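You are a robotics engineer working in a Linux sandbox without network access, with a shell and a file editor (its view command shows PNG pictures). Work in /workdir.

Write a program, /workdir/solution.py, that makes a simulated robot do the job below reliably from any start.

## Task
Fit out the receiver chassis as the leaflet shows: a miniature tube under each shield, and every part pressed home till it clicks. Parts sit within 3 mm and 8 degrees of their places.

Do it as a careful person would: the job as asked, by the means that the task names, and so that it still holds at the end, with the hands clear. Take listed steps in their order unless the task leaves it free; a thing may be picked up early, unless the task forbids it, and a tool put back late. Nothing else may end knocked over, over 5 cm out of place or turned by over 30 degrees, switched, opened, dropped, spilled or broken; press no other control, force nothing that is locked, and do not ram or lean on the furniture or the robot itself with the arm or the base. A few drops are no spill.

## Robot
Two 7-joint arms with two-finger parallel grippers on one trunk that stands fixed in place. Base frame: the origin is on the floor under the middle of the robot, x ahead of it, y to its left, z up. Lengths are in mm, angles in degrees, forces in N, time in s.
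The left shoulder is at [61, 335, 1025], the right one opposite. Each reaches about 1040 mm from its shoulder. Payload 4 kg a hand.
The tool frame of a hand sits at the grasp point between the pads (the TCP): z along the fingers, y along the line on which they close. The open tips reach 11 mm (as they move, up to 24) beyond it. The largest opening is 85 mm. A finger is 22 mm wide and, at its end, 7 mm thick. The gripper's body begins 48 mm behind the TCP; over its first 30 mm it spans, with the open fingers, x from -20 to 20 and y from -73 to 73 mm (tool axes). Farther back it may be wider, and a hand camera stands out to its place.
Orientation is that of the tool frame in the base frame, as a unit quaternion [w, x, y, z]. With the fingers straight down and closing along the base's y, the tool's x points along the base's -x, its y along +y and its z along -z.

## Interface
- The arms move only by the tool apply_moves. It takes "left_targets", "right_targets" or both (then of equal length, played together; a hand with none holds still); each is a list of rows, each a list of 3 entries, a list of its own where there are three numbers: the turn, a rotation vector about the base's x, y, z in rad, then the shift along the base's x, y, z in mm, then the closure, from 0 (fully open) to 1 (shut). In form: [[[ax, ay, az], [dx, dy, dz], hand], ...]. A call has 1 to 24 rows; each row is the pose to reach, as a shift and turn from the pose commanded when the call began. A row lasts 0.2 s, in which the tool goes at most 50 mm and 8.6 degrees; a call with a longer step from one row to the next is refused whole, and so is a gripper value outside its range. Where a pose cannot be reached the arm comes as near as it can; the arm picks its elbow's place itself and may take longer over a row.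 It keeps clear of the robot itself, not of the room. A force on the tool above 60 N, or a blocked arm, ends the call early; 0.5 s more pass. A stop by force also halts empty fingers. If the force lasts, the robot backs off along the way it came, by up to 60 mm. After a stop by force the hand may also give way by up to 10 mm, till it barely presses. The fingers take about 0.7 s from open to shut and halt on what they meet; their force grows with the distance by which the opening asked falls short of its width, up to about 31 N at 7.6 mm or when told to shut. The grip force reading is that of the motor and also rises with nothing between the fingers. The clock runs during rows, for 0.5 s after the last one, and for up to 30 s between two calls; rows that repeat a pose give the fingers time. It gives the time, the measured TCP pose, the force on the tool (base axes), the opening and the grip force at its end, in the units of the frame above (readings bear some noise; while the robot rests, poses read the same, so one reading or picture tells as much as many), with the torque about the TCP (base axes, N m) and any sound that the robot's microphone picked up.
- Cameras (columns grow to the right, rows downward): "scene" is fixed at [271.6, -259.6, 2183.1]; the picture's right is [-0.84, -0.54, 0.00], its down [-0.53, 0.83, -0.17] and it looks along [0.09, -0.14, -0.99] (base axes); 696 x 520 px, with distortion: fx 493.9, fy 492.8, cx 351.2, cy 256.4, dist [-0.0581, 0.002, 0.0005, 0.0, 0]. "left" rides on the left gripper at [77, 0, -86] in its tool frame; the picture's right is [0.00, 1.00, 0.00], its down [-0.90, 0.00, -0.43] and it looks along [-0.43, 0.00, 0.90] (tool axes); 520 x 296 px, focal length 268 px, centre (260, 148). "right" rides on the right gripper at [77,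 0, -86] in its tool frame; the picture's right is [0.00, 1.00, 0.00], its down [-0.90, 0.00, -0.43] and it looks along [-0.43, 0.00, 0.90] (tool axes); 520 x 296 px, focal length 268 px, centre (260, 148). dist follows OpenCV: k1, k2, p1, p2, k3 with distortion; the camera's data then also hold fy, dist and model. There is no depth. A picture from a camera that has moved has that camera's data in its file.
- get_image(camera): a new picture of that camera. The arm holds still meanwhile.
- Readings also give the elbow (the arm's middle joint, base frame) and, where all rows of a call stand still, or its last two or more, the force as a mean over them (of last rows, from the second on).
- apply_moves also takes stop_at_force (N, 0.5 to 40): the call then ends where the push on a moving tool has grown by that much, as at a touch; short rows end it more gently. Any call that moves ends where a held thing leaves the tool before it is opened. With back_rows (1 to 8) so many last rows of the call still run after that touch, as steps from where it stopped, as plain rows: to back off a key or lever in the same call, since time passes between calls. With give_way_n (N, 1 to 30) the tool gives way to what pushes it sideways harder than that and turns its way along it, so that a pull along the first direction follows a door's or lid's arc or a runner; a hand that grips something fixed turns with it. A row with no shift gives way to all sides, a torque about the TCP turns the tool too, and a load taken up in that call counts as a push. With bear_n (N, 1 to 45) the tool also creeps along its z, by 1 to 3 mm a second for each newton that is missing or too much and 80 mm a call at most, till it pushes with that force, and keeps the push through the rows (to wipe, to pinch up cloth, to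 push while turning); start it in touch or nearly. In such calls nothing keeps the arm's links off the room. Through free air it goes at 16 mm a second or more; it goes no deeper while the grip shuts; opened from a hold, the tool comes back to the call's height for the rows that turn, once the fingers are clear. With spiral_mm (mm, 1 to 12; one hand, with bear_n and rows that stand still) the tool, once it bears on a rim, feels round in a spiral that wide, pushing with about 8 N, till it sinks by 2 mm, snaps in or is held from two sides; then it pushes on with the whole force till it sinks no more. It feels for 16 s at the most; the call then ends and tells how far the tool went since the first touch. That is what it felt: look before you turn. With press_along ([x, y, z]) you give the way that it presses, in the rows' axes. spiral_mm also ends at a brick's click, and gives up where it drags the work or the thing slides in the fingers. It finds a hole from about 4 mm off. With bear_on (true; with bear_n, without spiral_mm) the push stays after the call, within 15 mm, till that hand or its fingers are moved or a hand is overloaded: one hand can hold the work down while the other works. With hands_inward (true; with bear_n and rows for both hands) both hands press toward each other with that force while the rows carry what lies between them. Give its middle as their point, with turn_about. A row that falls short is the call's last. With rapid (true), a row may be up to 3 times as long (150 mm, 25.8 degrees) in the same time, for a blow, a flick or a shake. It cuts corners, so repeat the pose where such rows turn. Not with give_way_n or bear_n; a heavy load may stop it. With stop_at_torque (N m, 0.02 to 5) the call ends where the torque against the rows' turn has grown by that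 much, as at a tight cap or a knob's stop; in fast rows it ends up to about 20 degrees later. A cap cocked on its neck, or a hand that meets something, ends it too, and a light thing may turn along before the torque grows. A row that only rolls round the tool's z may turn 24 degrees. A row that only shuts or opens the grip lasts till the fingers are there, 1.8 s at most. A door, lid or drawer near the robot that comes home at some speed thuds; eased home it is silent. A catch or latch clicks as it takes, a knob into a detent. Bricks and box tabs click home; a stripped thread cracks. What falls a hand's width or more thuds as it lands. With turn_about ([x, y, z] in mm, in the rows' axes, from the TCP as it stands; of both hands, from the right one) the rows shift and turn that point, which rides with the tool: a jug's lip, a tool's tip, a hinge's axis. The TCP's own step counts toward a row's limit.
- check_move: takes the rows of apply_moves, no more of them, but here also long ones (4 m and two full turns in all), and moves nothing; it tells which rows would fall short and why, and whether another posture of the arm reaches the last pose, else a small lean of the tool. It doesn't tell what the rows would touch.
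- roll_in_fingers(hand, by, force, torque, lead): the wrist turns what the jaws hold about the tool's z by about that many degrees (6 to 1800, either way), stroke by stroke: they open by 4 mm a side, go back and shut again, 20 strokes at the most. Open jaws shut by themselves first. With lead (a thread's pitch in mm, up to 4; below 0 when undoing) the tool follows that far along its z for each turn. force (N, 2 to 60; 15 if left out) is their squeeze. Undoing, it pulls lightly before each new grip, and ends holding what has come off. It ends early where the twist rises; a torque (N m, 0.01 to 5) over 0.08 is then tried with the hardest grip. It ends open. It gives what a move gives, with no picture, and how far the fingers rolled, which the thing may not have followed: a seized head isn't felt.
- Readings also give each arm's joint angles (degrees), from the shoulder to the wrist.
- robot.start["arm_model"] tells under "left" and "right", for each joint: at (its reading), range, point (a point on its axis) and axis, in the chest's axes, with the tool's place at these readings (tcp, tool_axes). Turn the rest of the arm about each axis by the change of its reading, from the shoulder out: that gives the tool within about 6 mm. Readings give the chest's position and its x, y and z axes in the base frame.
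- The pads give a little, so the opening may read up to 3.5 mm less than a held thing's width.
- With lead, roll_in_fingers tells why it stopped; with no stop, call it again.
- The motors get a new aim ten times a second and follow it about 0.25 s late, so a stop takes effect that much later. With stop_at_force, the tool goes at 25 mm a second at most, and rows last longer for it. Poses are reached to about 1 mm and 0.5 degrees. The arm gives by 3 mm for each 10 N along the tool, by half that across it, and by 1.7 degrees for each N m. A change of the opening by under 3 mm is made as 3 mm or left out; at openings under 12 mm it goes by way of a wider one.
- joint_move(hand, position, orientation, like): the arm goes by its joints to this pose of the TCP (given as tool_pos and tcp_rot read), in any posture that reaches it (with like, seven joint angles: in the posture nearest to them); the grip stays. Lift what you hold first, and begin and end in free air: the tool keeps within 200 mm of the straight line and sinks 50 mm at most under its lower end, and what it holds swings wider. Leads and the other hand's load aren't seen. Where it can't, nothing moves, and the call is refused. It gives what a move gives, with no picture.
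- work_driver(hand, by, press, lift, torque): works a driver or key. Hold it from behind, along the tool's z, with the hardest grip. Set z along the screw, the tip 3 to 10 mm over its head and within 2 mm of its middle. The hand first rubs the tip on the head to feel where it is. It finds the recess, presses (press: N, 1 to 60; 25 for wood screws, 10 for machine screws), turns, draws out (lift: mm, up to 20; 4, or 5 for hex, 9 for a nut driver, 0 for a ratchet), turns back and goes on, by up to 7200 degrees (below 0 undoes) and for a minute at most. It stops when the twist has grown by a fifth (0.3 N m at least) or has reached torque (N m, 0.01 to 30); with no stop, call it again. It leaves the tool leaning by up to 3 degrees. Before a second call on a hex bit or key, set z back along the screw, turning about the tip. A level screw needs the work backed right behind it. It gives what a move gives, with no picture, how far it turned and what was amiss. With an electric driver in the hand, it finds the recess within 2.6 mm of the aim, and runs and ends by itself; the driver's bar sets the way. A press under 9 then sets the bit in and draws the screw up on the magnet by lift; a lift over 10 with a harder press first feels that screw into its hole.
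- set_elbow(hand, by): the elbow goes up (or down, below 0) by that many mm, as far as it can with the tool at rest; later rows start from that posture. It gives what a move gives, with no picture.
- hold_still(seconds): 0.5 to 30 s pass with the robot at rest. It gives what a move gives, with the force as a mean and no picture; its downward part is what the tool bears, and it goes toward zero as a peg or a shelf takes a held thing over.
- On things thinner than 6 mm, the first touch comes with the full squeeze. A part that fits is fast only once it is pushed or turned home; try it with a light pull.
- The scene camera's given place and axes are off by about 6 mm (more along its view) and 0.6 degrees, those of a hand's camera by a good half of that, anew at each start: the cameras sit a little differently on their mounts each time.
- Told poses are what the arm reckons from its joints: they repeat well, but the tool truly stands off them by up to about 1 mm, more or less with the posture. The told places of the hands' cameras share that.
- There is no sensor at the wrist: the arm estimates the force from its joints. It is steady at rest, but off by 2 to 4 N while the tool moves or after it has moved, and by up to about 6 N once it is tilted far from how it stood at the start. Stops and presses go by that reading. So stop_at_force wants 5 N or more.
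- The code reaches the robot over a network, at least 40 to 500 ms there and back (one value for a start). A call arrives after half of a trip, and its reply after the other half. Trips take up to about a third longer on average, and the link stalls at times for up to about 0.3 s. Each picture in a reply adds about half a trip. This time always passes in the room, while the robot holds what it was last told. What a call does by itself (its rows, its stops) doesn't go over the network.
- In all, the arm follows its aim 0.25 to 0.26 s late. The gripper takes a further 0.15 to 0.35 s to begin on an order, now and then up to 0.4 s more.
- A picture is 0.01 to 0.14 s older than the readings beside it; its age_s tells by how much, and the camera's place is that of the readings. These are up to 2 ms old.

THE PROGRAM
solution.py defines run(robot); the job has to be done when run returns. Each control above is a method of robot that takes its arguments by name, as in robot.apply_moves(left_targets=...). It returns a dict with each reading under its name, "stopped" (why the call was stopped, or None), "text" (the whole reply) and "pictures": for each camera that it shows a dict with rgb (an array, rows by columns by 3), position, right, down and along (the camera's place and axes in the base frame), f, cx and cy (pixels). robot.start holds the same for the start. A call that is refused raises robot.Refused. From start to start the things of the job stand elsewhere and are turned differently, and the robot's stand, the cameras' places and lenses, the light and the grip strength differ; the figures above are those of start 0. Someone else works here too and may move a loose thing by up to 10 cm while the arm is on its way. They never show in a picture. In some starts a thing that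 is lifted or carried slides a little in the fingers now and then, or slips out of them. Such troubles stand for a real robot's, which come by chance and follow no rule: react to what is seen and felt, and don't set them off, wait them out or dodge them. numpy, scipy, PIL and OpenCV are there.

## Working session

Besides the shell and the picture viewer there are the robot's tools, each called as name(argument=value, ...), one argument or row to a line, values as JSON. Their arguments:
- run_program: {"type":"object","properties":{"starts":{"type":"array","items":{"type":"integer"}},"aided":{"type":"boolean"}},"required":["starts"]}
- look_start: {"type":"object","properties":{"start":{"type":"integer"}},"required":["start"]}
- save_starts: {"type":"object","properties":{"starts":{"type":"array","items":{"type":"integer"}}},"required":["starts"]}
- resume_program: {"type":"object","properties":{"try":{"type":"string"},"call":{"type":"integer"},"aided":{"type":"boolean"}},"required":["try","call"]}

Start 0 reads:
time: 0.0
left_tool_pos: [434.4, 151.3, 1052.9]
left_tcp_rot: [0.0, 0.001, 1.0, 0.0]
left_wrist_force: [0.0, 0.0, 0.0]
left_ft_torque: [0.0, 0.0, 0.0]
left_opening: 85.0
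left_grip_force: 0.1
left_joint angles: [8.1, 16.5, -23.2, 87.2, 6.6, 77.6, 148.2]
left_elbow: [176.8, 319.2, 1429.0]
right_tool_pos: [270.8, -604.5, 1020.4]
right_tcp_rot: [-0.001, 0.0, 1.0, 0.0]
right_wrist_force: [0.0, 0.0, 0.0]
right_ft_torque: [0.0, 0.0, 0.0]
right_opening: 85.0
right_grip_force: 0.1
right_joint angles: [-59.7, 7.5, -8.1, 103.5, 1.2, 69.2, -128.7]
right_elbow: [83.2, -380.0, 1442.1]
chest position: [-0.1, 0.0, 1024.8]
chest axes: [[1.0, -0.0004, 0.0], [0.0004, 1.0, 0.0], [0.0, 0.0, 1.0]]
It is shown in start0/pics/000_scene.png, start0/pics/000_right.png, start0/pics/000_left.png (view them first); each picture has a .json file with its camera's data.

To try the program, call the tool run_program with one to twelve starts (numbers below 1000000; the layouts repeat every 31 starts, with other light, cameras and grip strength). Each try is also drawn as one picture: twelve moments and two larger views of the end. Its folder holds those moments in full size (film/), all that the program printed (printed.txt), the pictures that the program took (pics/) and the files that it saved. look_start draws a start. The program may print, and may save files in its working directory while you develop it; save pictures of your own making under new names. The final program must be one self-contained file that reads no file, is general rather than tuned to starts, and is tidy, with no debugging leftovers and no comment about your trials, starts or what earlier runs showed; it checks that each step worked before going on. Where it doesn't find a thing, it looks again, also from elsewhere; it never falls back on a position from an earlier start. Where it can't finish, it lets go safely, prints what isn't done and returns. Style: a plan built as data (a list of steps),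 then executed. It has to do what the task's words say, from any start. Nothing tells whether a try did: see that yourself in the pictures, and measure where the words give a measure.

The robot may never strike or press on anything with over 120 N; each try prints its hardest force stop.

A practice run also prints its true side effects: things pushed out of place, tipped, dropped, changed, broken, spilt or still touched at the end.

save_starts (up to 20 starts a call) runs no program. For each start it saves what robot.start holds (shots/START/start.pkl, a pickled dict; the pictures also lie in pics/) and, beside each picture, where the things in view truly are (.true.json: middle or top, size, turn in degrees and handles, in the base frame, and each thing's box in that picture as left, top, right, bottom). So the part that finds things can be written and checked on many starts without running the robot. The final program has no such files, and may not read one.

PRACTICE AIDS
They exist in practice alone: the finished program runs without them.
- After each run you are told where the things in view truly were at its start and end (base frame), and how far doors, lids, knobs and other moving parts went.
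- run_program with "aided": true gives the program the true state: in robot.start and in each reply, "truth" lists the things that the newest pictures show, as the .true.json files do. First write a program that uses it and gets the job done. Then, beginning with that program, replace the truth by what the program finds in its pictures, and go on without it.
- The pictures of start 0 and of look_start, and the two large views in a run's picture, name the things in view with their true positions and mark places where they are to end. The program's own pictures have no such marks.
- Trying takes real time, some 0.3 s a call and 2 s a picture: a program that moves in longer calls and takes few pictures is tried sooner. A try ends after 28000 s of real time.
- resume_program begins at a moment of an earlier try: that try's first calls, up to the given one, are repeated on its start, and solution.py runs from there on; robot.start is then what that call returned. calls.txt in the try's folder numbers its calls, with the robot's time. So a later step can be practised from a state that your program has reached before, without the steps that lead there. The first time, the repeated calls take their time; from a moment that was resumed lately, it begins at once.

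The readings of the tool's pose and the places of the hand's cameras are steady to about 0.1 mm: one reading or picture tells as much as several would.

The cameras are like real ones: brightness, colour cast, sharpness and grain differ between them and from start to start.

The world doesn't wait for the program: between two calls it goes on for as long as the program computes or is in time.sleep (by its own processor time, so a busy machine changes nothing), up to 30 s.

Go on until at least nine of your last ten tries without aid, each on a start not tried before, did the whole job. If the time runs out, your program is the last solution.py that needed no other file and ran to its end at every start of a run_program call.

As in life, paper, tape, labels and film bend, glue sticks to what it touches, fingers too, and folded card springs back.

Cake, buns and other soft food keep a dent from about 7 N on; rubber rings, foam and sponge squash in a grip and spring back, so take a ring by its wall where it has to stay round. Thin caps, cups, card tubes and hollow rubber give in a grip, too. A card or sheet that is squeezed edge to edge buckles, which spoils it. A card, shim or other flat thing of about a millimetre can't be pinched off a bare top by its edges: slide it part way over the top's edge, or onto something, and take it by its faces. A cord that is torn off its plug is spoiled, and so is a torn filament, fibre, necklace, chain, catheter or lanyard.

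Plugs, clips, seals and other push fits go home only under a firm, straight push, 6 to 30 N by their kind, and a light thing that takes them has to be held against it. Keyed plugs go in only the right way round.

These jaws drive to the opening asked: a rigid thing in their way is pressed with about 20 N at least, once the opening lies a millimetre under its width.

```bash
cd /workdir; ls -laR . | head -50; cat start0/pics/*.json; nproc; free -g; python3 -c "import cv2, scipy, numpy; print(cv2.__version__, scipy.__version__, numpy.__version__)"
```

```text
.:
total 16
drwxr-xr-x  4 agent agent 4096 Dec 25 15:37 .
drwxr-xr-x 22 root  root  4096 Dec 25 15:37 ..
drwxr-xr-x  2 agent agent 4096 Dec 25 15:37 pics
drwxr-xr-x  3 agent agent 4096 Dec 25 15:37 start0

./pics:
total 8
drwxr-xr-x 2 agent agent 4096 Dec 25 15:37 .
drwxr-xr-x 4 agent agent 4096 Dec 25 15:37 ..

./start0:
total 12
drwxr-xr-x 3 agent agent 4096 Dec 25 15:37 .
drwxr-xr-x 4 agent agent 4096 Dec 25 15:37 ..
drwxr-xr-x 2 agent agent 4096 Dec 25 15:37 pics

./start0/pics:
total 880
drwxr-xr-x 2 agent agent   4096 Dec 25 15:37 .
drwxr-xr-x 3 agent agent   4096 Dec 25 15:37 ..
-rw-r--r-- 1 agent agent    195 Jan  1  1970 000_left.json
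-rw-r--r-- 1 agent agent 183287 Jan  1  1970 000_left.png
-rw-r--r-- 1 agent agent    193 Jan  1  1970 000_right.json
-rw-r--r-- 1 agent agent 194071 Jan  1  1970 000_right.png
-rw-r--r-- 1 agent agent    269 Jan  1  1970 000_scene.json
-rw-r--r-- 1 agent agent 496371 Jan  1  1970 000_scene.png
{"position": [358.3, 151.7, 1137.9], "right": [0.0013, 1.0, -0.0016], "down": [0.9024, -0.0005, 0.4308], "along": [0.4308, -0.0019, -0.9024], "f": 268.3, "cx": 260.0, "cy": 148.0, "age_s": 0.024}{"position": [195.2, -604.8, 1105.3], "right": [0.0002, 1.0, -0.0008], "down": [0.903, 0.0002, 0.4296], "along": [0.4296, -0.0008, -0.903], "f": 268.3, "cx": 260.0, "cy": 148.0, "age_s": 0.049}{"position": [271.6, -259.6, 2183.1], "right": [-0.844, -0.5363, 0.0], "down": [-0.5287, 0.832, -0.168], "along": [0.0901, -0.1418, -0.9858], "f": 493.9, "cx": 351.2, "cy": 256.4, "fy": 492.8, "dist": [-0.0581, 0.002, 0.0005, 0.0, 0], "model": "radial", "age_s": 0.055}2
               total        used        free      shared  buff/cache   available
Mem:               3           0           3           0           0           3
Swap:              0           0           0
4.12.0 1.16.1 2.3.5
```

View /workdir/start0/pics/000_scene.png

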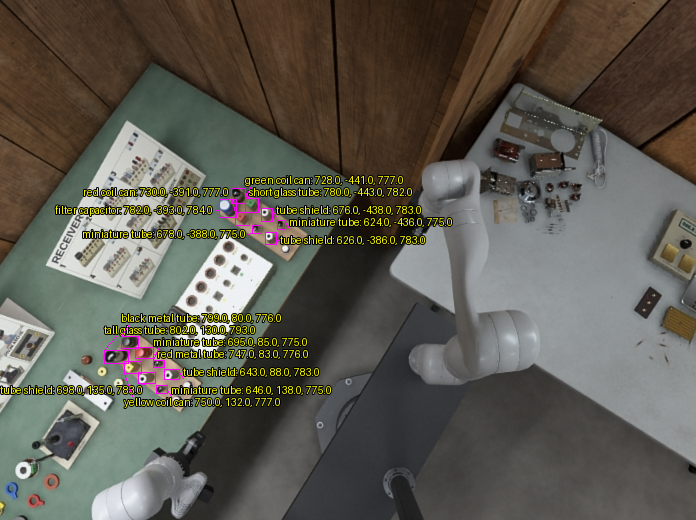

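View /workdir/start0/pics/000_right.png

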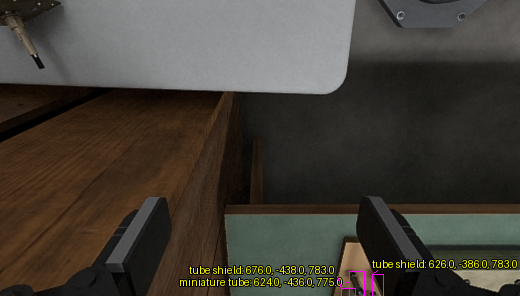

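View /workdir/start0/pics/000_left.png

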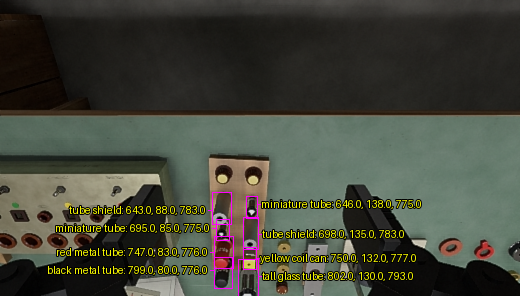

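save_starts(
  starts=[0,1,2,3,4,5,6,7,8,9,10,11,12,13,14,15,16,17,18,19],
)

```text
shots/0: start.pkl, pics/000_scene.true.json, pics/000_right.true.json, pics/000_left.true.json
shots/1: start.pkl, pics/000_scene.true.json, pics/000_right.true.json, pics/000_left.true.json
shots/2: start.pkl, pics/000_scene.true.json, pics/000_right.true.json, pics/000_left.true.json
shots/3: start.pkl, pics/000_scene.true.json, pics/000_right.true.json, pics/000_left.true.json
shots/4: start.pkl, pics/000_scene.true.json, pics/000_right.true.json, pics/000_left.true.json
shots/5: start.pkl, pics/000_scene.true.json, pics/000_right.true.json, pics/000_left.true.json
shots/6: start.pkl, pics/000_scene.true.json, pics/000_right.true.json, pics/000_left.true.json
shots/7: start.pkl, pics/000_scene.true.json, pics/000_right.true.json, pics/000_left.true.json
shots/8: start.pkl, pics/000_scene.true.json, pics/000_right.true.json, pics/000_left.true.json
shots/9: start.pkl, pics/000_scene.true.json, pics/000_right.true.json, pics/000_left.true.json
shots/10: start.pkl, pics/000_scene.true.json, pics/000_right.true.json, pics/000_left.true.json
shots/11: start.pkl, pics/000_scene.true.json, pics/000_right.true.json, pics/000_left.true.json
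shots/12: start.pkl, pics/000_scene.true.json, pics/000_right.true.json, pics/000_left.true.json
shots/13: start.pkl, pics/000_scene.true.json, pics/000_right.true.json, pics/000_left.true.json
shots/14: start.pkl, pics/000_scene.true.json, pics/000_right.true.json, pics/000_left.true.json
shots/15: start.pkl, pics/000_scene.true.json, pics/000_right.true.json, pics/000_left.true.json
shots/16: start.pkl, pics/000_scene.true.json, pics/000_right.true.json, pics/000_left.true.json
shots/17: start.pkl, pics/000_scene.true.json, pics/000_right.true.json, pics/000_left.true.json
shots/18: start.pkl, pics/000_scene.true.json, pics/000_right.true.json, pics/000_left.true.json
shots/19: start.pkl, pics/000_scene.true.json, pics/000_right.true.json, pics/000_left.true.json
```

look_start(
  start=1,
)

```text
time: 0.0
left_tool_pos: [528.5, 127.0, 1007.9]
left_tcp_rot: [0.002, 0.0, 1.0, -0.001]
left_wrist_force: [0.0, 0.0, 0.0]
left_ft_torque: [0.0, 0.0, 0.0]
left_opening: 85.1
left_grip_force: 0.0
left_joint angles: [-0.5, 35.6, -43.9, 73.7, 24.2, 79.8, 138.0]
left_elbow: [301.0, 338.9, 1370.0]
right_tool_pos: [474.1, -265.9, 1046.1]
right_tcp_rot: [0.0, 0.001, 1.0, 0.0]
right_wrist_force: [0.0, 0.0, 0.0]
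right_ft_torque: [0.0, 0.0, 0.0]
right_opening: 85.1
right_grip_force: 0.0
right_joint angles: [-35.8, 32.9, -74.5, 86.5, 31.6, 84.6, 140.7]
right_elbow: [234.9, -468.9, 1381.9]
chest position: [0.0, 0.1, 1024.8]
chest axes: [[1.0, -0.0004, 0.0], [0.0004, 1.0, 0.0], [0.0, 0.0, 1.0]]
pictures: runs/002_start1/pics/000_scene.png, runs/002_start1/pics/000_right.png, runs/002_start1/pics/000_left.png
```

```bash
cd /workdir; ls -R shots/0 runs; python3 -c "
import json,pickle
for c in ['scene','left','right']:
    d=json.load(open(f'shots/0/pics/000_{c}.true.json'))
    print(c, type(d))
    if isinstance(d,dict):
        for k,v in d.items():
            if isinstance(v,list):
                print(k)
                for x in v: print('  ',x)
            else: print(k,v)
    else:
        for x in d: print(x)
s=pickle.load(open('shots/0/start.pkl','rb'))
for k,v in s.items():
    if k!='pictures': print(k,v)
print({k:{kk:(vv if kk!='rgb' else vv.shape) for kk,vv in v.items()} for k,v in s['pictures'].items()})
"
```

```text
runs:
002_start1

runs/002_start1:
pics

runs/002_start1/pics:
000_left.json
000_left.png
000_right.json
000_right.png
000_scene.json
000_scene.png

shots/0:
pics
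start.pkl

shots/0/pics:
000_left.json
000_left.png
000_left.true.json
000_right.json
000_right.png
000_right.true.json
000_scene.json
000_scene.png
000_scene.true.json
scene <class 'dict'>
time_s 0.0
things
   {'name': 'filter capacitor', 'centre': [782.0, -393.0, 784.0], 'size': [34.0, 34.0, 82.0], 'yaw': -92.0, 'tilt': 0, 'foot_top_z': [743.0, 825.0], 'box': [219, 199, 236, 217]}
   {'name': 'tall glass tube', 'centre': [802.0, 130.0, 793.0], 'size': [34.0, 34.0, 100.0], 'yaw': -93.0, 'tilt': 0, 'foot_top_z': [743.0, 843.0], 'box': [104, 350, 128, 363]}
   {'name': 'short glass tube', 'centre': [780.0, -443.0, 782.0], 'size': [31.0, 31.0, 78.0], 'yaw': -92.0, 'tilt': 0, 'foot_top_z': [743.0, 821.0], 'box': [231, 188, 245, 203]}
   {'name': 'black metal tube', 'centre': [799.0, 80.0, 776.0], 'size': [31.0, 31.0, 66.0], 'yaw': -93.0, 'tilt': 0, 'foot_top_z': [743.0, 809.0], 'box': [121, 336, 138, 348]}
   {'name': 'red metal tube', 'centre': [747.0, 83.0, 776.0], 'size': [31.0, 31.0, 66.0], 'yaw': -93.0, 'tilt': 0, 'foot_top_z': [743.0, 809.0], 'box': [135, 347, 153, 358]}
   {'name': 'miniature tube', 'centre': [646.0, 138.0, 775.0], 'size': [18.0, 18.0, 54.0], 'yaw': -93.0, 'tilt': 0, 'foot_top_z': [748.0, 802.0], 'box': [156, 385, 167, 393]}
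   {'name': 'tube shield', 'centre': [643.0, 88.0, 783.0], 'size': [26.0, 25.0, 56.0], 'yaw': -93.0, 'tilt': 0, 'foot_top_z': [755.0, 811.0], 'box': [164, 369, 179, 379]}
   {'name': 'miniature tube', 'centre': [695.0, 85.0, 775.0], 'size': [18.0, 18.0, 54.0], 'yaw': -93.0, 'tilt': 0, 'foot_top_z': [748.0, 802.0], 'box': [153, 360, 164, 367]}
   {'name': 'tube shield', 'centre': [698.0, 135.0, 783.0], 'size': [26.0, 25.0, 56.0], 'yaw': -93.0, 'tilt': 0, 'foot_top_z': [755.0, 811.0], 'box': [138, 372, 155, 383]}
   {'name': 'miniature tube', 'centre': [624.0, -436.0, 775.0], 'size': [18.0, 18.0, 54.0], 'yaw': -92.0, 'tilt': 0, 'foot_top_z': [748.0, 802.0], 'box': [277, 220, 285, 229]}
   {'name': 'tube shield', 'centre': [626.0, -386.0, 783.0], 'size': [26.0, 25.0, 56.0], 'yaw': -92.0, 'tilt': 0, 'foot_top_z': [755.0, 811.0], 'box': [265, 232, 276, 244]}
   {'name': 'miniature tube', 'centre': [678.0, -388.0, 775.0], 'size': [18.0, 18.0, 54.0], 'yaw': -92.0, 'tilt': 0, 'foot_top_z': [748.0, 802.0], 'box': [252, 225, 261, 233]}
   {'name': 'tube shield', 'centre': [676.0, -438.0, 783.0], 'size': [26.0, 25.0, 56.0], 'yaw': -92.0, 'tilt': 0, 'foot_top_z': [755.0, 811.0], 'box': [261, 208, 272, 221]}
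   {'name': 'red coil can', 'centre': [730.0, -391.0, 777.0], 'size': [22.0, 22.0, 60.0], 'yaw': -92.0, 'tilt': 0, 'foot_top_z': [747.0, 807.0], 'box': [235, 212, 249, 225]}
   {'name': 'yellow coil can', 'centre': [750.0, 132.0, 777.0], 'size': [22.0, 22.0, 60.0], 'yaw': -93.0, 'tilt': 0, 'foot_top_z': [747.0, 807.0], 'box': [124, 361, 141, 373]}
   {'name': 'green coil can', 'centre': [728.0, -441.0, 777.0], 'size': [22.0, 22.0, 60.0], 'yaw': -92.0, 'tilt': 0, 'foot_top_z': [747.0, 807.0], 'box': [245, 198, 258, 212]}
left <class 'dict'>
time_s 0.0
things
   {'name': 'filter capacitor', 'centre': [782.0, -393.0, 784.0], 'size': [34.0, 34.0, 82.0], 'yaw': -92.0, 'tilt': 0, 'foot_top_z': [743.0, 825.0]}
   {'name': 'tall glass tube', 'centre': [802.0, 130.0, 793.0], 'size': [34.0, 34.0, 100.0], 'yaw': -93.0, 'tilt': 0, 'foot_top_z': [743.0, 843.0], 'box': [238, 259, 258, 296]}
   {'name': 'short glass tube', 'centre': [780.0, -443.0, 782.0], 'size': [31.0, 31.0, 78.0], 'yaw': -92.0, 'tilt': 0, 'foot_top_z': [743.0, 821.0]}
   {'name': 'black metal tube', 'centre': [799.0, 80.0, 776.0], 'size': [31.0, 31.0, 66.0], 'yaw': -93.0, 'tilt': 0, 'foot_top_z': [743.0, 809.0], 'box': [214, 257, 232, 288]}
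   {'name': 'red metal tube', 'centre': [747.0, 83.0, 776.0], 'size': [31.0, 31.0, 66.0], 'yaw': -93.0, 'tilt': 0, 'foot_top_z': [743.0, 809.0], 'box': [214, 236, 233, 268]}
   {'name': 'miniature tube', 'centre': [646.0, 138.0, 775.0], 'size': [18.0, 18.0, 54.0], 'yaw': -93.0, 'tilt': 0, 'foot_top_z': [748.0, 802.0], 'box': [246, 196, 257, 218]}
   {'name': 'tube shield', 'centre': [643.0, 88.0, 783.0], 'size': [26.0, 25.0, 56.0], 'yaw': -93.0, 'tilt': 0, 'foot_top_z': [755.0, 811.0], 'box': [212, 192, 231, 224]}
   {'name': 'miniature tube', 'centre': [695.0, 85.0, 775.0], 'size': [18.0, 18.0, 54.0], 'yaw': -93.0, 'tilt': 0, 'foot_top_z': [748.0, 802.0], 'box': [216, 219, 229, 240]}
   {'name': 'tube shield', 'centre': [698.0, 135.0, 783.0], 'size': [26.0, 25.0, 56.0], 'yaw': -93.0, 'tilt': 0, 'foot_top_z': [755.0, 811.0], 'box': [243, 217, 258, 249]}
   {'name': 'miniature tube', 'centre': [624.0, -436.0, 775.0], 'size': [18.0, 18.0, 54.0], 'yaw': -92.0, 'tilt': 0, 'foot_top_z': [748.0, 802.0]}
   {'name': 'tube shield', 'centre': [626.0, -386.0, 783.0], 'size': [26.0, 25.0, 56.0], 'yaw': -92.0, 'tilt': 0, 'foot_top_z': [755.0, 811.0]}
   {'name': 'miniature tube', 'centre': [678.0, -388.0, 775.0], 'size': [18.0, 18.0, 54.0], 'yaw': -92.0, 'tilt': 0, 'foot_top_z': [748.0, 802.0]}
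   {'name': 'tube shield', 'centre': [676.0, -438.0, 783.0], 'size': [26.0, 25.0, 56.0], 'yaw': -92.0, 'tilt': 0, 'foot_top_z': [755.0, 811.0]}
   {'name': 'red coil can', 'centre': [730.0, -391.0, 777.0], 'size': [22.0, 22.0, 60.0], 'yaw': -92.0, 'tilt': 0, 'foot_top_z': [747.0, 807.0]}
   {'name': 'yellow coil can', 'centre': [750.0, 132.0, 777.0], 'size': [22.0, 22.0, 60.0], 'yaw': -93.0, 'tilt': 0, 'foot_top_z': [747.0, 807.0], 'box': [243, 247, 256, 269]}
   {'name': 'green coil can', 'centre': [728.0, -441.0, 777.0], 'size': [22.0, 22.0, 60.0], 'yaw': -92.0, 'tilt': 0, 'foot_top_z': [747.0, 807.0]}
right <class 'dict'>
time_s 0.0
things
   {'name': 'filter capacitor', 'centre': [782.0, -393.0, 784.0], 'size': [34.0, 34.0, 82.0], 'yaw': -92.0, 'tilt': 0, 'foot_top_z': [743.0, 825.0]}
   {'name': 'tall glass tube', 'centre': [802.0, 130.0, 793.0], 'size': [34.0, 34.0, 100.0], 'yaw': -93.0, 'tilt': 0, 'foot_top_z': [743.0, 843.0]}
   {'name': 'short glass tube', 'centre': [780.0, -443.0, 782.0], 'size': [31.0, 31.0, 78.0], 'yaw': -92.0, 'tilt': 0, 'foot_top_z': [743.0, 821.0]}
   {'name': 'black metal tube', 'centre': [799.0, 80.0, 776.0], 'size': [31.0, 31.0, 66.0], 'yaw': -93.0, 'tilt': 0, 'foot_top_z': [743.0, 809.0]}
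   {'name': 'red metal tube', 'centre': [747.0, 83.0, 776.0], 'size': [31.0, 31.0, 66.0], 'yaw': -93.0, 'tilt': 0, 'foot_top_z': [743.0, 809.0]}
   {'name': 'miniature tube', 'centre': [646.0, 138.0, 775.0], 'size': [18.0, 18.0, 54.0], 'yaw': -93.0, 'tilt': 0, 'foot_top_z': [748.0, 802.0]}
   {'name': 'tube shield', 'centre': [643.0, 88.0, 783.0], 'size': [26.0, 25.0, 56.0], 'yaw': -93.0, 'tilt': 0, 'foot_top_z': [755.0, 811.0]}
   {'name': 'miniature tube', 'centre': [695.0, 85.0, 775.0], 'size': [18.0, 18.0, 54.0], 'yaw': -93.0, 'tilt': 0, 'foot_top_z': [748.0, 802.0]}
   {'name': 'tube shield', 'centre': [698.0, 135.0, 783.0], 'size': [26.0, 25.0, 56.0], 'yaw': -93.0, 'tilt': 0, 'foot_top_z': [755.0, 811.0]}
   {'name': 'miniature tube', 'centre': [624.0, -436.0, 775.0], 'size': [18.0, 18.0, 54.0], 'yaw': -92.0, 'tilt': 0, 'foot_top_z': [748.0, 802.0], 'box': [349, 271, 364, 296]}
   {'name': 'tube shield', 'centre': [626.0, -386.0, 783.0], 'size': [26.0, 25.0, 56.0], 'yaw': -92.0, 'tilt': 0, 'foot_top_z': [755.0, 811.0], 'box': [372, 274, 383, 296]}
   {'name': 'miniature tube', 'centre': [678.0, -388.0, 775.0], 'size': [18.0, 18.0, 54.0], 'yaw': -92.0, 'tilt': 0, 'foot_top_z': [748.0, 802.0]}
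   {'name': 'tube shield', 'centre': [676.0, -438.0, 783.0], 'size': [26.0, 25.0, 56.0], 'yaw': -92.0, 'tilt': 0, 'foot_top_z': [755.0, 811.0], 'box': [341, 288, 355, 296]}
   {'name': 'red coil can', 'centre': [730.0, -391.0, 777.0], 'size': [22.0, 22.0, 60.0], 'yaw': -92.0, 'tilt': 0, 'foot_top_z': [747.0, 807.0]}
   {'name': 'yellow coil can', 'centre': [750.0, 132.0, 777.0], 'size': [22.0, 22.0, 60.0], 'yaw': -93.0, 'tilt': 0, 'foot_top_z': [747.0, 807.0]}
   {'name': 'green coil can', 'centre': [728.0, -441.0, 777.0], 'size': [22.0, 22.0, 60.0], 'yaw': -92.0, 'tilt': 0, 'foot_top_z': [747.0, 807.0]}
stopped None
text time: 0.0
left_tool_pos: [434.4, 151.3, 1052.9]
left_tcp_rot: [0.0, 0.001, 1.0, 0.0]
left_wrist_force: [0.0, 0.0, 0.0]
left_ft_torque: [0.0, 0.0, 0.0]
left_opening: 85.0
left_grip_force: 0.1
left_joint angles: [8.1, 16.5, -23.2, 87.2, 6.6, 77.6, 148.2]
left_elbow: [176.8, 319.2, 1429.0]
right_tool_pos: [270.8, -604.5, 1020.4]
right_tcp_rot: [-0.001, 0.0, 1.0, 0.0]
right_wrist_force: [0.0, 0.0, 0.0]
right_ft_torque: [0.0, 0.0, 0.0]
right_opening: 85.0
right_grip_force: 0.1
right_joint angles: [-59.7, 7.5, -8.1, 103.5, 1.2, 69.2, -128.7]
right_elbow: [83.2, -380.0, 1442.1]
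chest position: [-0.1, 0.0, 1024.8]
chest axes: [[1.0, -0.0004, 0.0], [0.0004, 1.0, 0.0], [0.0, 0.0, 1.0]]
time 0.0
left_tool_pos [434.4, 151.3, 1052.9]
left_tcp_rot [0.0, 0.001, 1.0, 0.0]
left_wrist_force [0.0, 0.0, 0.0]
left_ft_torque [0.0, 0.0, 0.0]
left_opening 85.0
left_grip_force 0.1
left_joint angles [8.1, 16.5, -23.2, 87.2, 6.6, 77.6, 148.2]
left_elbow [176.8, 319.2, 1429.0]
right_tool_pos [270.8, -604.5, 1020.4]
right_tcp_rot [-0.001, 0.0, 1.0, 0.0]
right_wrist_force [0.0, 0.0, 0.0]
right_ft_torque [0.0, 0.0, 0.0]
right_opening 85.0
right_grip_force 0.1
right_joint angles [-59.7, 7.5, -8.1, 103.5, 1.2, 69.2, -128.7]
right_elbow [83.2, -380.0, 1442.1]
chest position [-0.1, 0.0, 1024.8]
chest axes [[1.0, -0.0004, 0.0], [0.0004, 1.0, 0.0], [0.0, 0.0, 1.0]]
arm_model {'left': {'at': [8.11, 16.5, -23.17, 87.23, 6.57, 77.62, 148.2], 'range': [[-175.0, 175.0], [-126.0, 126.0], [-175.0, 175.0], [2.0, 145.0], [-175.0, 175.0], [-117.0, 117.0], [-175.0, 175.0]], 'point': [[60.0, 330.0, -128.4], [60.8, 335.3, 0.0], [120.8, 333.2, 201.7], [176.7, 319.3, 404.2], [346.5, 206.5, 360.2], [434.3, 151.7, 337.4], [434.2, 151.6, 170.0]], 'axis': [[0.0, 0.0, -1.0], [0.1411, 0.99, 0.0], [0.2811, -0.0401, 0.9588], [0.5032, 0.8569, -0.1117], [0.8298, -0.5152, -0.2145], [0.5275, 0.8495, 0.0], [0.0, 0.0001, -1.0]], 'slides': [False, False, False, False, False, False, False], 'tcp': [434.2, 151.6, 27.9], 'tool_axes': [[-1.0, 0.0007, 0.0], [0.0007, 1.0, 0.0], [0.0, 0.0001, -1.0]]}, 'right': {'at': [-59.72, 7.54, -8.09, 103.45, 1.19, 69.18, -128.7], 'range': [[-175.0, 175.0], [-126.0, 126.0], [-175.0, 175.0], [2.0, 145.0], [-175.0, 175.0], [-117.0, 117.0], [-175.0, 175.0]], 'point': [[60.0, -330.0, -128.4], [55.4, -332.7, 0.0], [63.8, -359.8, 208.6], [82.7, -379.6, 417.2], [209.5, -527.6, 343.0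], [271.5, -604.7, 305.2], [271.4, -604.5, 137.7]], 'axis': [[0.0, 0.0, 1.0], [0.8635, 0.5043, 0.0], [-0.0662, 0.1133, -0.9914], [0.7845, 0.6198, 0.0185], [-0.5842, 0.7289, 0.3569], [0.7801, 0.6257, -0.0009], [0.0016, -0.0007, 1.0]], 'slides': [False, False, False, False, False, False, False], 'tcp': [271.1, -604.4, -4.3], 'tool_axes': [[-1.0, -0.0005, 0.0016], [-0.0005, 1.0, 0.0007], [-0.0016, 0.0007, -1.0]]}}
{'scene': {'position': array([ 271.6, -259.6, 2183.1]), 'right': array([-0.844 , -0.5363,  0.    ]), 'down': array([-0.5287,  0.832 , -0.168 ]), 'along': array([ 0.0901, -0.1418, -0.9858]), 'f': 493.9, 'cx': 351.2, 'cy': 256.4, 'fy': 492.8, 'dist': array([-0.0581,  0.002 ,  0.0005,  0.    ,  0.    ]), 'model': 'radial', 'age_s': 0.055, 'rgb': (520, 696, 3)}, 'right': {'position': array([ 195.2, -604.8, 1105.3]), 'right': array([ 2.e-04,  1.e+00, -8.e-04]), 'down': array([9.030e-01, 2.000e-04, 4.296e-01]), 'along': array([ 4.296e-01, -8.000e-04, -9.030e-01]), 'f': 268.3, 'cx': 260.0, 'cy': 148.0, 'age_s': 0.049, 'rgb': (296, 520, 3)}, 'left': {'position': array([ 358.3,  151.7, 1137.9]), 'right': array([ 0.0013,  1.    , -0.0016]), 'down': array([ 9.024e-01, -5.000e-04,  4.308e-01]), 'along': array([ 0.4308, -0.0019, -0.9024]), 'f': 268.3, 'cx': 260.0, 'cy': 148.0, 'age_s': 0.024, 'rgb': (296, 520, 3)}}
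```

View /workdir/runs/002_start1/pics/000_scene.png

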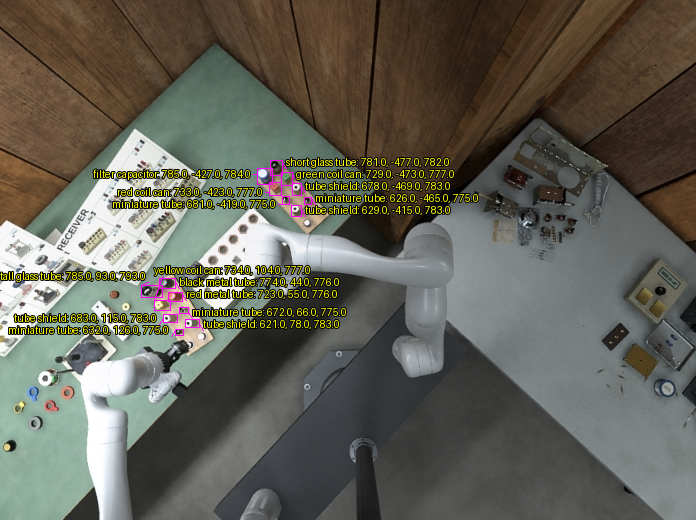

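View /workdir/runs/002_start1/pics/000_right.png

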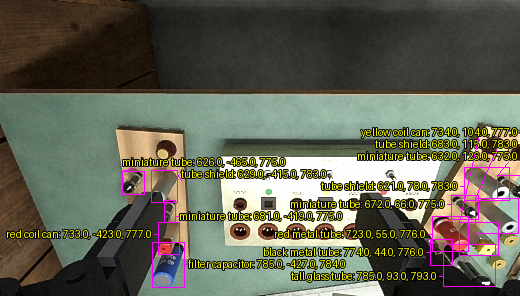

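save_starts(
  starts=[20,21,22,23,24,25,26,27,28,29,30],
)

```text
shots/20: start.pkl, pics/000_scene.true.json, pics/000_right.true.json, pics/000_left.true.json
shots/21: start.pkl, pics/000_scene.true.json, pics/000_right.true.json, pics/000_left.true.json
shots/22: start.pkl, pics/000_scene.true.json, pics/000_right.true.json, pics/000_left.true.json
shots/23: start.pkl, pics/000_scene.true.json, pics/000_right.true.json, pics/000_left.true.json
shots/24: start.pkl, pics/000_scene.true.json, pics/000_right.true.json, pics/000_left.true.json
shots/25: start.pkl, pics/000_scene.true.json, pics/000_right.true.json, pics/000_left.true.json
shots/26: start.pkl, pics/000_scene.true.json, pics/000_right.true.json, pics/000_left.true.json
shots/27: start.pkl, pics/000_scene.true.json, pics/000_right.true.json, pics/000_left.true.json
shots/28: start.pkl, pics/000_scene.true.json, pics/000_right.true.json, pics/000_left.true.json
shots/29: start.pkl, pics/000_scene.true.json, pics/000_right.true.json, pics/000_left.true.json
shots/30: start.pkl, pics/000_scene.true.json, pics/000_right.true.json, pics/000_left.true.json
```

```bash
cd /workdir; mkdir -p v; python3 -c "
import cv2
im=cv2.imread('shots/0/pics/000_scene.png')
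c=im[100:440,20:340]
cv2.imwrite('v/a.png',cv2.resize(c,None,fx=4,fy=4,interpolation=cv2.INTER_CUBIC))
"
```

```text
(no output)
```

View /workdir/v/a.png

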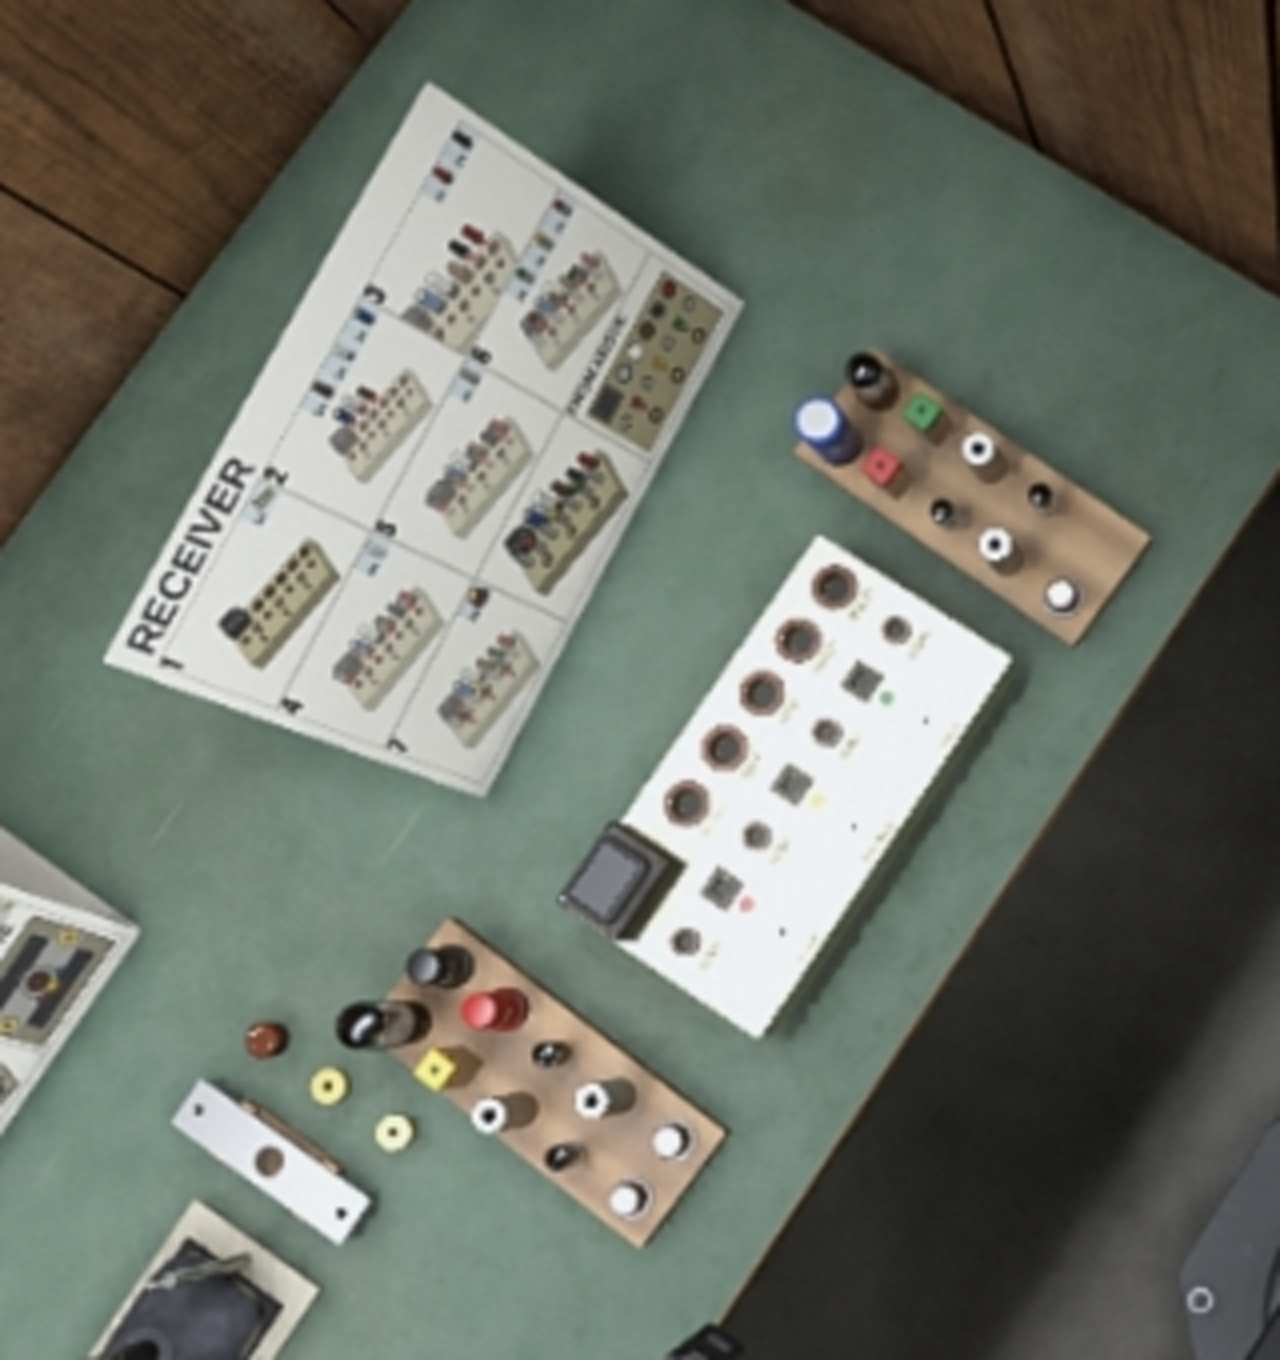

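```bash
cd /workdir; python3 -c "
import json,pickle,numpy as np
for s in range(31):
    d=json.load(open(f'shots/{s}/pics/000_scene.true.json'))
    st=pickle.load(open(f'shots/{s}/start.pkl','rb'))
    T=d['things']
    g={t['name']:t for t in T}
    print(s,len(T),[ (n[:6],g[n]['centre'],g[n]['yaw']) for n in ['filter capacitor','tall glass tube'] if n in g], st['left_tool_pos'],st['right_tool_pos'], set(t['name'] for t in T)-set(['filter capacitor','tall glass tube','short glass tube','black metal tube','red metal tube','miniature tube','tube shield','red coil can','yellow coil can','green coil can']))
"
python3 -c "
import cv2,numpy as np
for k in range(2):
    ims=[]
    for s in range(k*16,k*16+16):
        im=cv2.imread(f'/workdir/shots/{min(s,30)}/pics/000_scene.png')
        im=cv2.resize(im,None,fx=0.66,fy=0.66,interpolation=cv2.INTER_AREA)
        cv2.putText(im,str(s),(5,20),0,0.7,(0,255,255),2)
        ims.append(im)
    cv2.imwrite(f'/workdir/v/m{k}.png',np.vstack([np.hstack(ims[i*4:i*4+4]) for i in range(4)]))
"
```

```text
0 16 [('filter', [782.0, -393.0, 784.0], -92.0), ('tall g', [802.0, 130.0, 793.0], -93.0)] [434.4, 151.3, 1052.9] [270.8, -604.5, 1020.4] set()
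1 16 [('filter', [785.0, -427.0, 784.0], -94.0), ('tall g', [785.0, 93.0, 793.0], -102.0)] [528.5, 127.0, 1007.9] [474.1, -265.9, 1046.1] set()
2 16 [('filter', [749.0, -386.0, 784.0], -78.0), ('tall g', [759.0, 138.0, 793.0], -85.0)] [455.0, 65.1, 1093.4] [266.8, -608.1, 1007.5] set()
3 16 [('filter', [771.0, -397.0, 784.0], -71.0), ('tall g', [758.0, 125.0, 793.0], -86.0)] [538.7, 72.0, 1076.7] [434.6, -326.1, 1048.9] set()
4 16 [('filter', [784.0, -404.0, 784.0], -76.0), ('tall g', [784.0, 94.0, 793.0], -95.0)] [437.6, 141.4, 1067.6] [458.8, -292.1, 1100.7] set()
5 16 [('filter', [796.0, -369.0, 784.0], -83.0), ('tall g', [767.0, 103.0, 793.0], -87.0)] [435.9, 146.5, 1098.7] [499.4, -334.2, 1023.5] set()
6 16 [('filter', [808.0, -415.0, 784.0], -92.0), ('tall g', [766.0, 137.0, 793.0], -83.0)] [455.6, 591.9, 1044.0] [265.3, -609.3, 1044.8] set()
7 16 [('filter', [774.0, -400.0, 784.0], -78.0), ('tall g', [758.0, 100.0, 793.0], -100.0)] [525.3, 139.0, 1009.1] [525.9, -375.6, 1031.6] set()
8 16 [('filter', [747.0, -397.0, 784.0], -79.0), ('tall g', [806.0, 132.0, 793.0], -87.0)] [453.7, 594.7, 1077.1] [449.8, -305.2, 1105.8] set()
9 16 [('filter', [759.0, -377.0, 784.0], -90.0), ('tall g', [807.0, 115.0, 793.0], -92.0)] [536.2, 87.8, 1004.6] [547.8, -417.9, 1018.0] set()
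10 16 [('filter', [778.0, -380.0, 784.0], -77.0), ('tall g', [780.0, 142.0, 793.0], -89.0)] [529.9, 120.8, 1029.4] [481.5, -361.5, 1107.0] set()
11 16 [('filter', [752.0, -431.0, 784.0], -93.0), ('tall g', [779.0, 138.0, 793.0], -92.0)] [453.8, 73.5, 1069.8] [479.2, -256.7, 1051.4] set()
12 16 [('filter', [783.0, -376.0, 784.0], -83.0), ('tall g', [760.0, 120.0, 793.0], -85.0)] [525.9, 135.8, 1004.2] [466.1, -280.4, 1083.0] set()
13 16 [('filter', [813.0, -399.0, 784.0], -84.0), ('tall g', [769.0, 101.0, 793.0], -100.0)] [441.7, 129.7, 1066.1] [433.4, -328.8, 1070.1] set()
14 16 [('filter', [755.0, -403.0, 784.0], -96.0), ('tall g', [754.0, 119.0, 793.0], -92.0)] [440.0, 132.0, 1090.6] [486.5, -375.2, 1097.4] set()
15 16 [('filter', [760.0, -370.0, 784.0], -84.0), ('tall g', [824.0, 88.0, 793.0], -91.0)] [450.2, 96.0, 1091.5] [463.8, -283.0, 1016.1] set()
16 16 [('filter', [787.0, -409.0, 784.0], -93.0), ('tall g', [781.0, 136.0, 793.0], -85.0)] [444.3, 118.6, 1082.8] [465.4, -281.3, 1024.0] set()
17 16 [('filter', [787.0, -376.0, 784.0], -90.0), ('tall g', [764.0, 118.0, 793.0], -83.0)] [455.6, 64.3, 1080.5] [461.3, -287.5, 1026.7] set()
18 16 [('filter', [775.0, -381.0, 784.0], -75.0), ('tall g', [760.0, 114.0, 793.0], -94.0)] [517.5, 165.5, 1034.5] [467.3, -278.0, 1044.7] set()
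19 16 [('filter', [766.0, -381.0, 784.0], -92.0), ('tall g', [817.0, 142.0, 793.0], -83.0)] [444.7, 116.9, 1091.0] [458.0, -292.9, 1101.9] set()
20 16 [('filter', [765.0, -441.0, 784.0], -102.0), ('tall g', [776.0, 93.0, 793.0], -96.0)] [519.2, 161.5, 1018.2] [466.7, -279.8, 1095.7] set()
21 16 [('filter', [808.0, -385.0, 784.0], -83.0), ('tall g', [776.0, 109.0, 793.0], -93.0)] [451.4, 87.7, 1090.7] [431.1, -331.5, 1059.3] set()
22 16 [('filter', [770.0, -397.0, 784.0], -80.0), ('tall g', [777.0, 107.0, 793.0], -99.0)] [454.7, 593.7, 1037.8] [455.5, -296.4, 1041.0] set()
23 16 [('filter', [771.0, -396.0, 784.0], -90.0), ('tall g', [778.0, 134.0, 793.0], -85.0)] [517.5, 166.4, 1038.4] [267.0, -607.9, 1015.9] set()
24 16 [('filter', [766.0, -445.0, 784.0], -103.0), ('tall g', [773.0, 101.0, 793.0], -89.0)] [463.8, 579.8, 1012.6] [256.2, -615.7, 1109.3] set()
25 16 [('filter', [752.0, -369.0, 784.0], -88.0), ('tall g', [762.0, 139.0, 793.0], -92.0)] [534.4, 98.6, 1013.7] [443.2, -314.1, 1108.0] set()
26 16 [('filter', [764.0, -408.0, 784.0], -81.0), ('tall g', [767.0, 105.0, 793.0], -91.0)] [537.5, 79.4, 1004.8] [499.9, -378.0, 1031.1] set()
27 16 [('filter', [795.0, -465.0, 784.0], -110.0), ('tall g', [747.0, 140.0, 793.0], -91.0)] [451.3, 88.5, 1099.4] [270.3, -610.3, 1010.2] set()
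28 16 [('filter', [789.0, -406.0, 784.0], -90.0), ('tall g', [784.0, 142.0, 793.0], -90.0)] [449.6, 599.2, 1044.8] [464.7, -281.6, 1067.9] set()
29 16 [('filter', [777.0, -417.0, 784.0], -101.0), ('tall g', [803.0, 139.0, 793.0], -90.0)] [441.0, 130.3, 1051.7] [269.1, -605.0, 1067.6] set()
30 16 [('filter', [763.0, -422.0, 784.0], -102.0), ('tall g', [785.0, 131.0, 793.0], -82.0)] [457.5, 589.5, 1059.6] [262.3, -609.3, 1050.1] set()
```

View /workdir/v/m0.png

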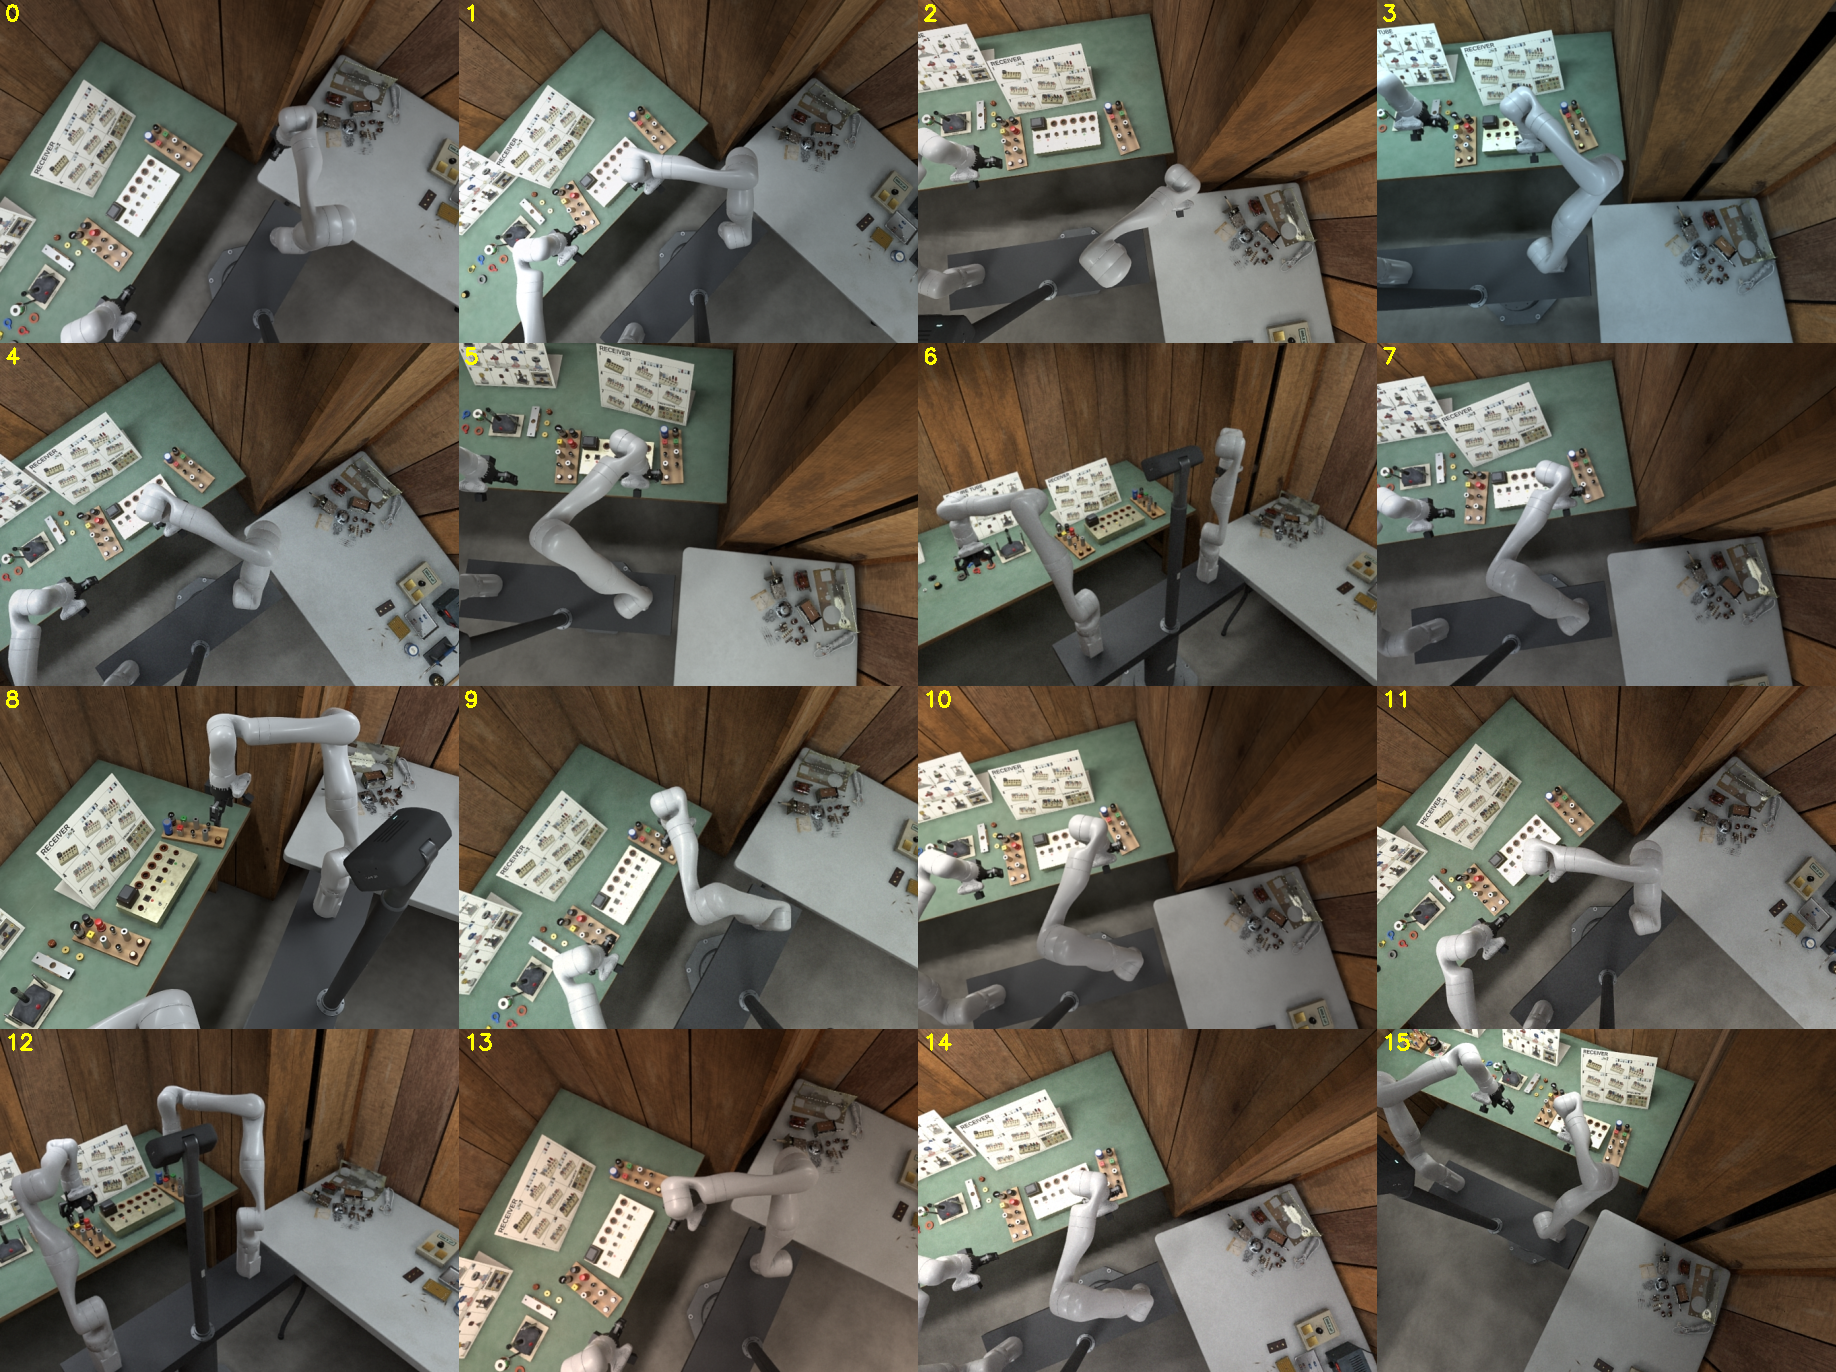

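```bash
cd /workdir; mkdir -p dev; cat > dev/base.py <<'EOF'
import numpy as np, pickle, time
from scipy.spatial.transform import Rotation as Rot

DOWN = np.array([[-1., 0, 0], [0, 1, 0], [0, 0, -1]])
def rz(d): return Rot.from_euler('z', d, degrees=True).as_matrix()
def ry(d): return Rot.from_euler('y', d, degrees=True).as_matrix()
def rx(d): return Rot.from_euler('x', d, degrees=True).as_matrix()
def qmat(q): return Rot.from_quat([q[1], q[2], q[3], q[0]]).as_matrix()

class Arm:
    def __init__(s, robot, side):
        s.r = robot; s.side = side; s.last = robot.start
        s.p = np.array(s.last[side + '_tool_pos'], float); s.R = qmat(s.last[side + '_tcp_rot']); s.g = 1 - s.last[side+'_opening']/85
        s.g = min(1,max(0,s.g))
    def pos(s): return np.array(s.last[s.side + '_tool_pos'], float)
    def rot(s): return qmat(s.last[s.side + '_tcp_rot'])
    def go(s, p=None, R=None, g=None, step=40, hold=0, **kw):
        p = s.p if p is None else np.array(p, float); R = s.R if R is None else R
        if g is not None: s.g = g
        while True:
            d = p - s.p; w = Rot.from_matrix(R @ s.R.T).as_rotvec()
            n = max(1, int(np.ceil(max(np.linalg.norm(d) / step, np.degrees(np.linalg.norm(w)) / 8))))
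            m = min(n, 24 - hold)
            rows = [[list(w * (i + 1) / n), list(d * (i + 1) / n), s.g] for i in range(m)]
            rows += [rows[-1]] * hold
            s.last = s.r.apply_moves(**{s.side + '_targets': rows}, **kw)
            if s.last['stopped']:
                print('STOP', s.last['stopped']); s.p = s.pos(); s.R = s.rot(); return s.last
            s.p = s.p + d * m / n; s.R = Rot.from_rotvec(w * m / n).as_matrix() @ s.R
            if m == n: return s.last
    def snap(s, name):
        r = s.r.get_image(camera=s.side)
        pic = r['pictures'][s.side]
        pic = dict(pic); pic['tcp'] = s.pos(); pic['R'] = s.rot(); pic['q']=s.last[s.side+'_joint angles']; pic['open']=s.last[s.side+'_opening']
        pickle.dump(pic, open(name + '.pkl', 'wb'))
        return r
EOF
cat > dev/e1.py <<'EOF'
def run(robot):
    R = Arm(robot, 'right'); L = Arm(robot, 'left')
    r = R.go([500, -300, 1050], DOWN)
    print(r['text']); print(list(r.keys()), list(r['pictures']))
    r = R.go([660, -130, 1000], DOWN)
    r = R.snap('top1'); print(r['text']); print(list(r.keys()))
    R.go([680, -130, 1000], ry(-25) @ DOWN); R.snap('leaf0')
    for i, (y, z, x) in enumerate([(-130, 960, 800), (-50, 990, 850), (-200, 990, 850), (-200, 900, 820), (-50, 900, 820)]):
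        r = R.go([x, y, z], ry(-25) @ DOWN); print(R.pos(), r['right_joint angles']); R.snap('leaf%d' % (i + 1))
    R.go([700, -130, 950], DOWN); R.snap('top2')
    R.go([700, -60, 880], DOWN); R.snap('top3')
    R.go([700, -200, 880], DOWN); R.snap('top4')
    R.go([700, -410, 900], DOWN); R.snap('rackR')
    L.go([700, 110, 900], DOWN); L.snap('rackL')
EOF
cat dev/base.py dev/e1.py > solution.py
```

```text
(no output)
```

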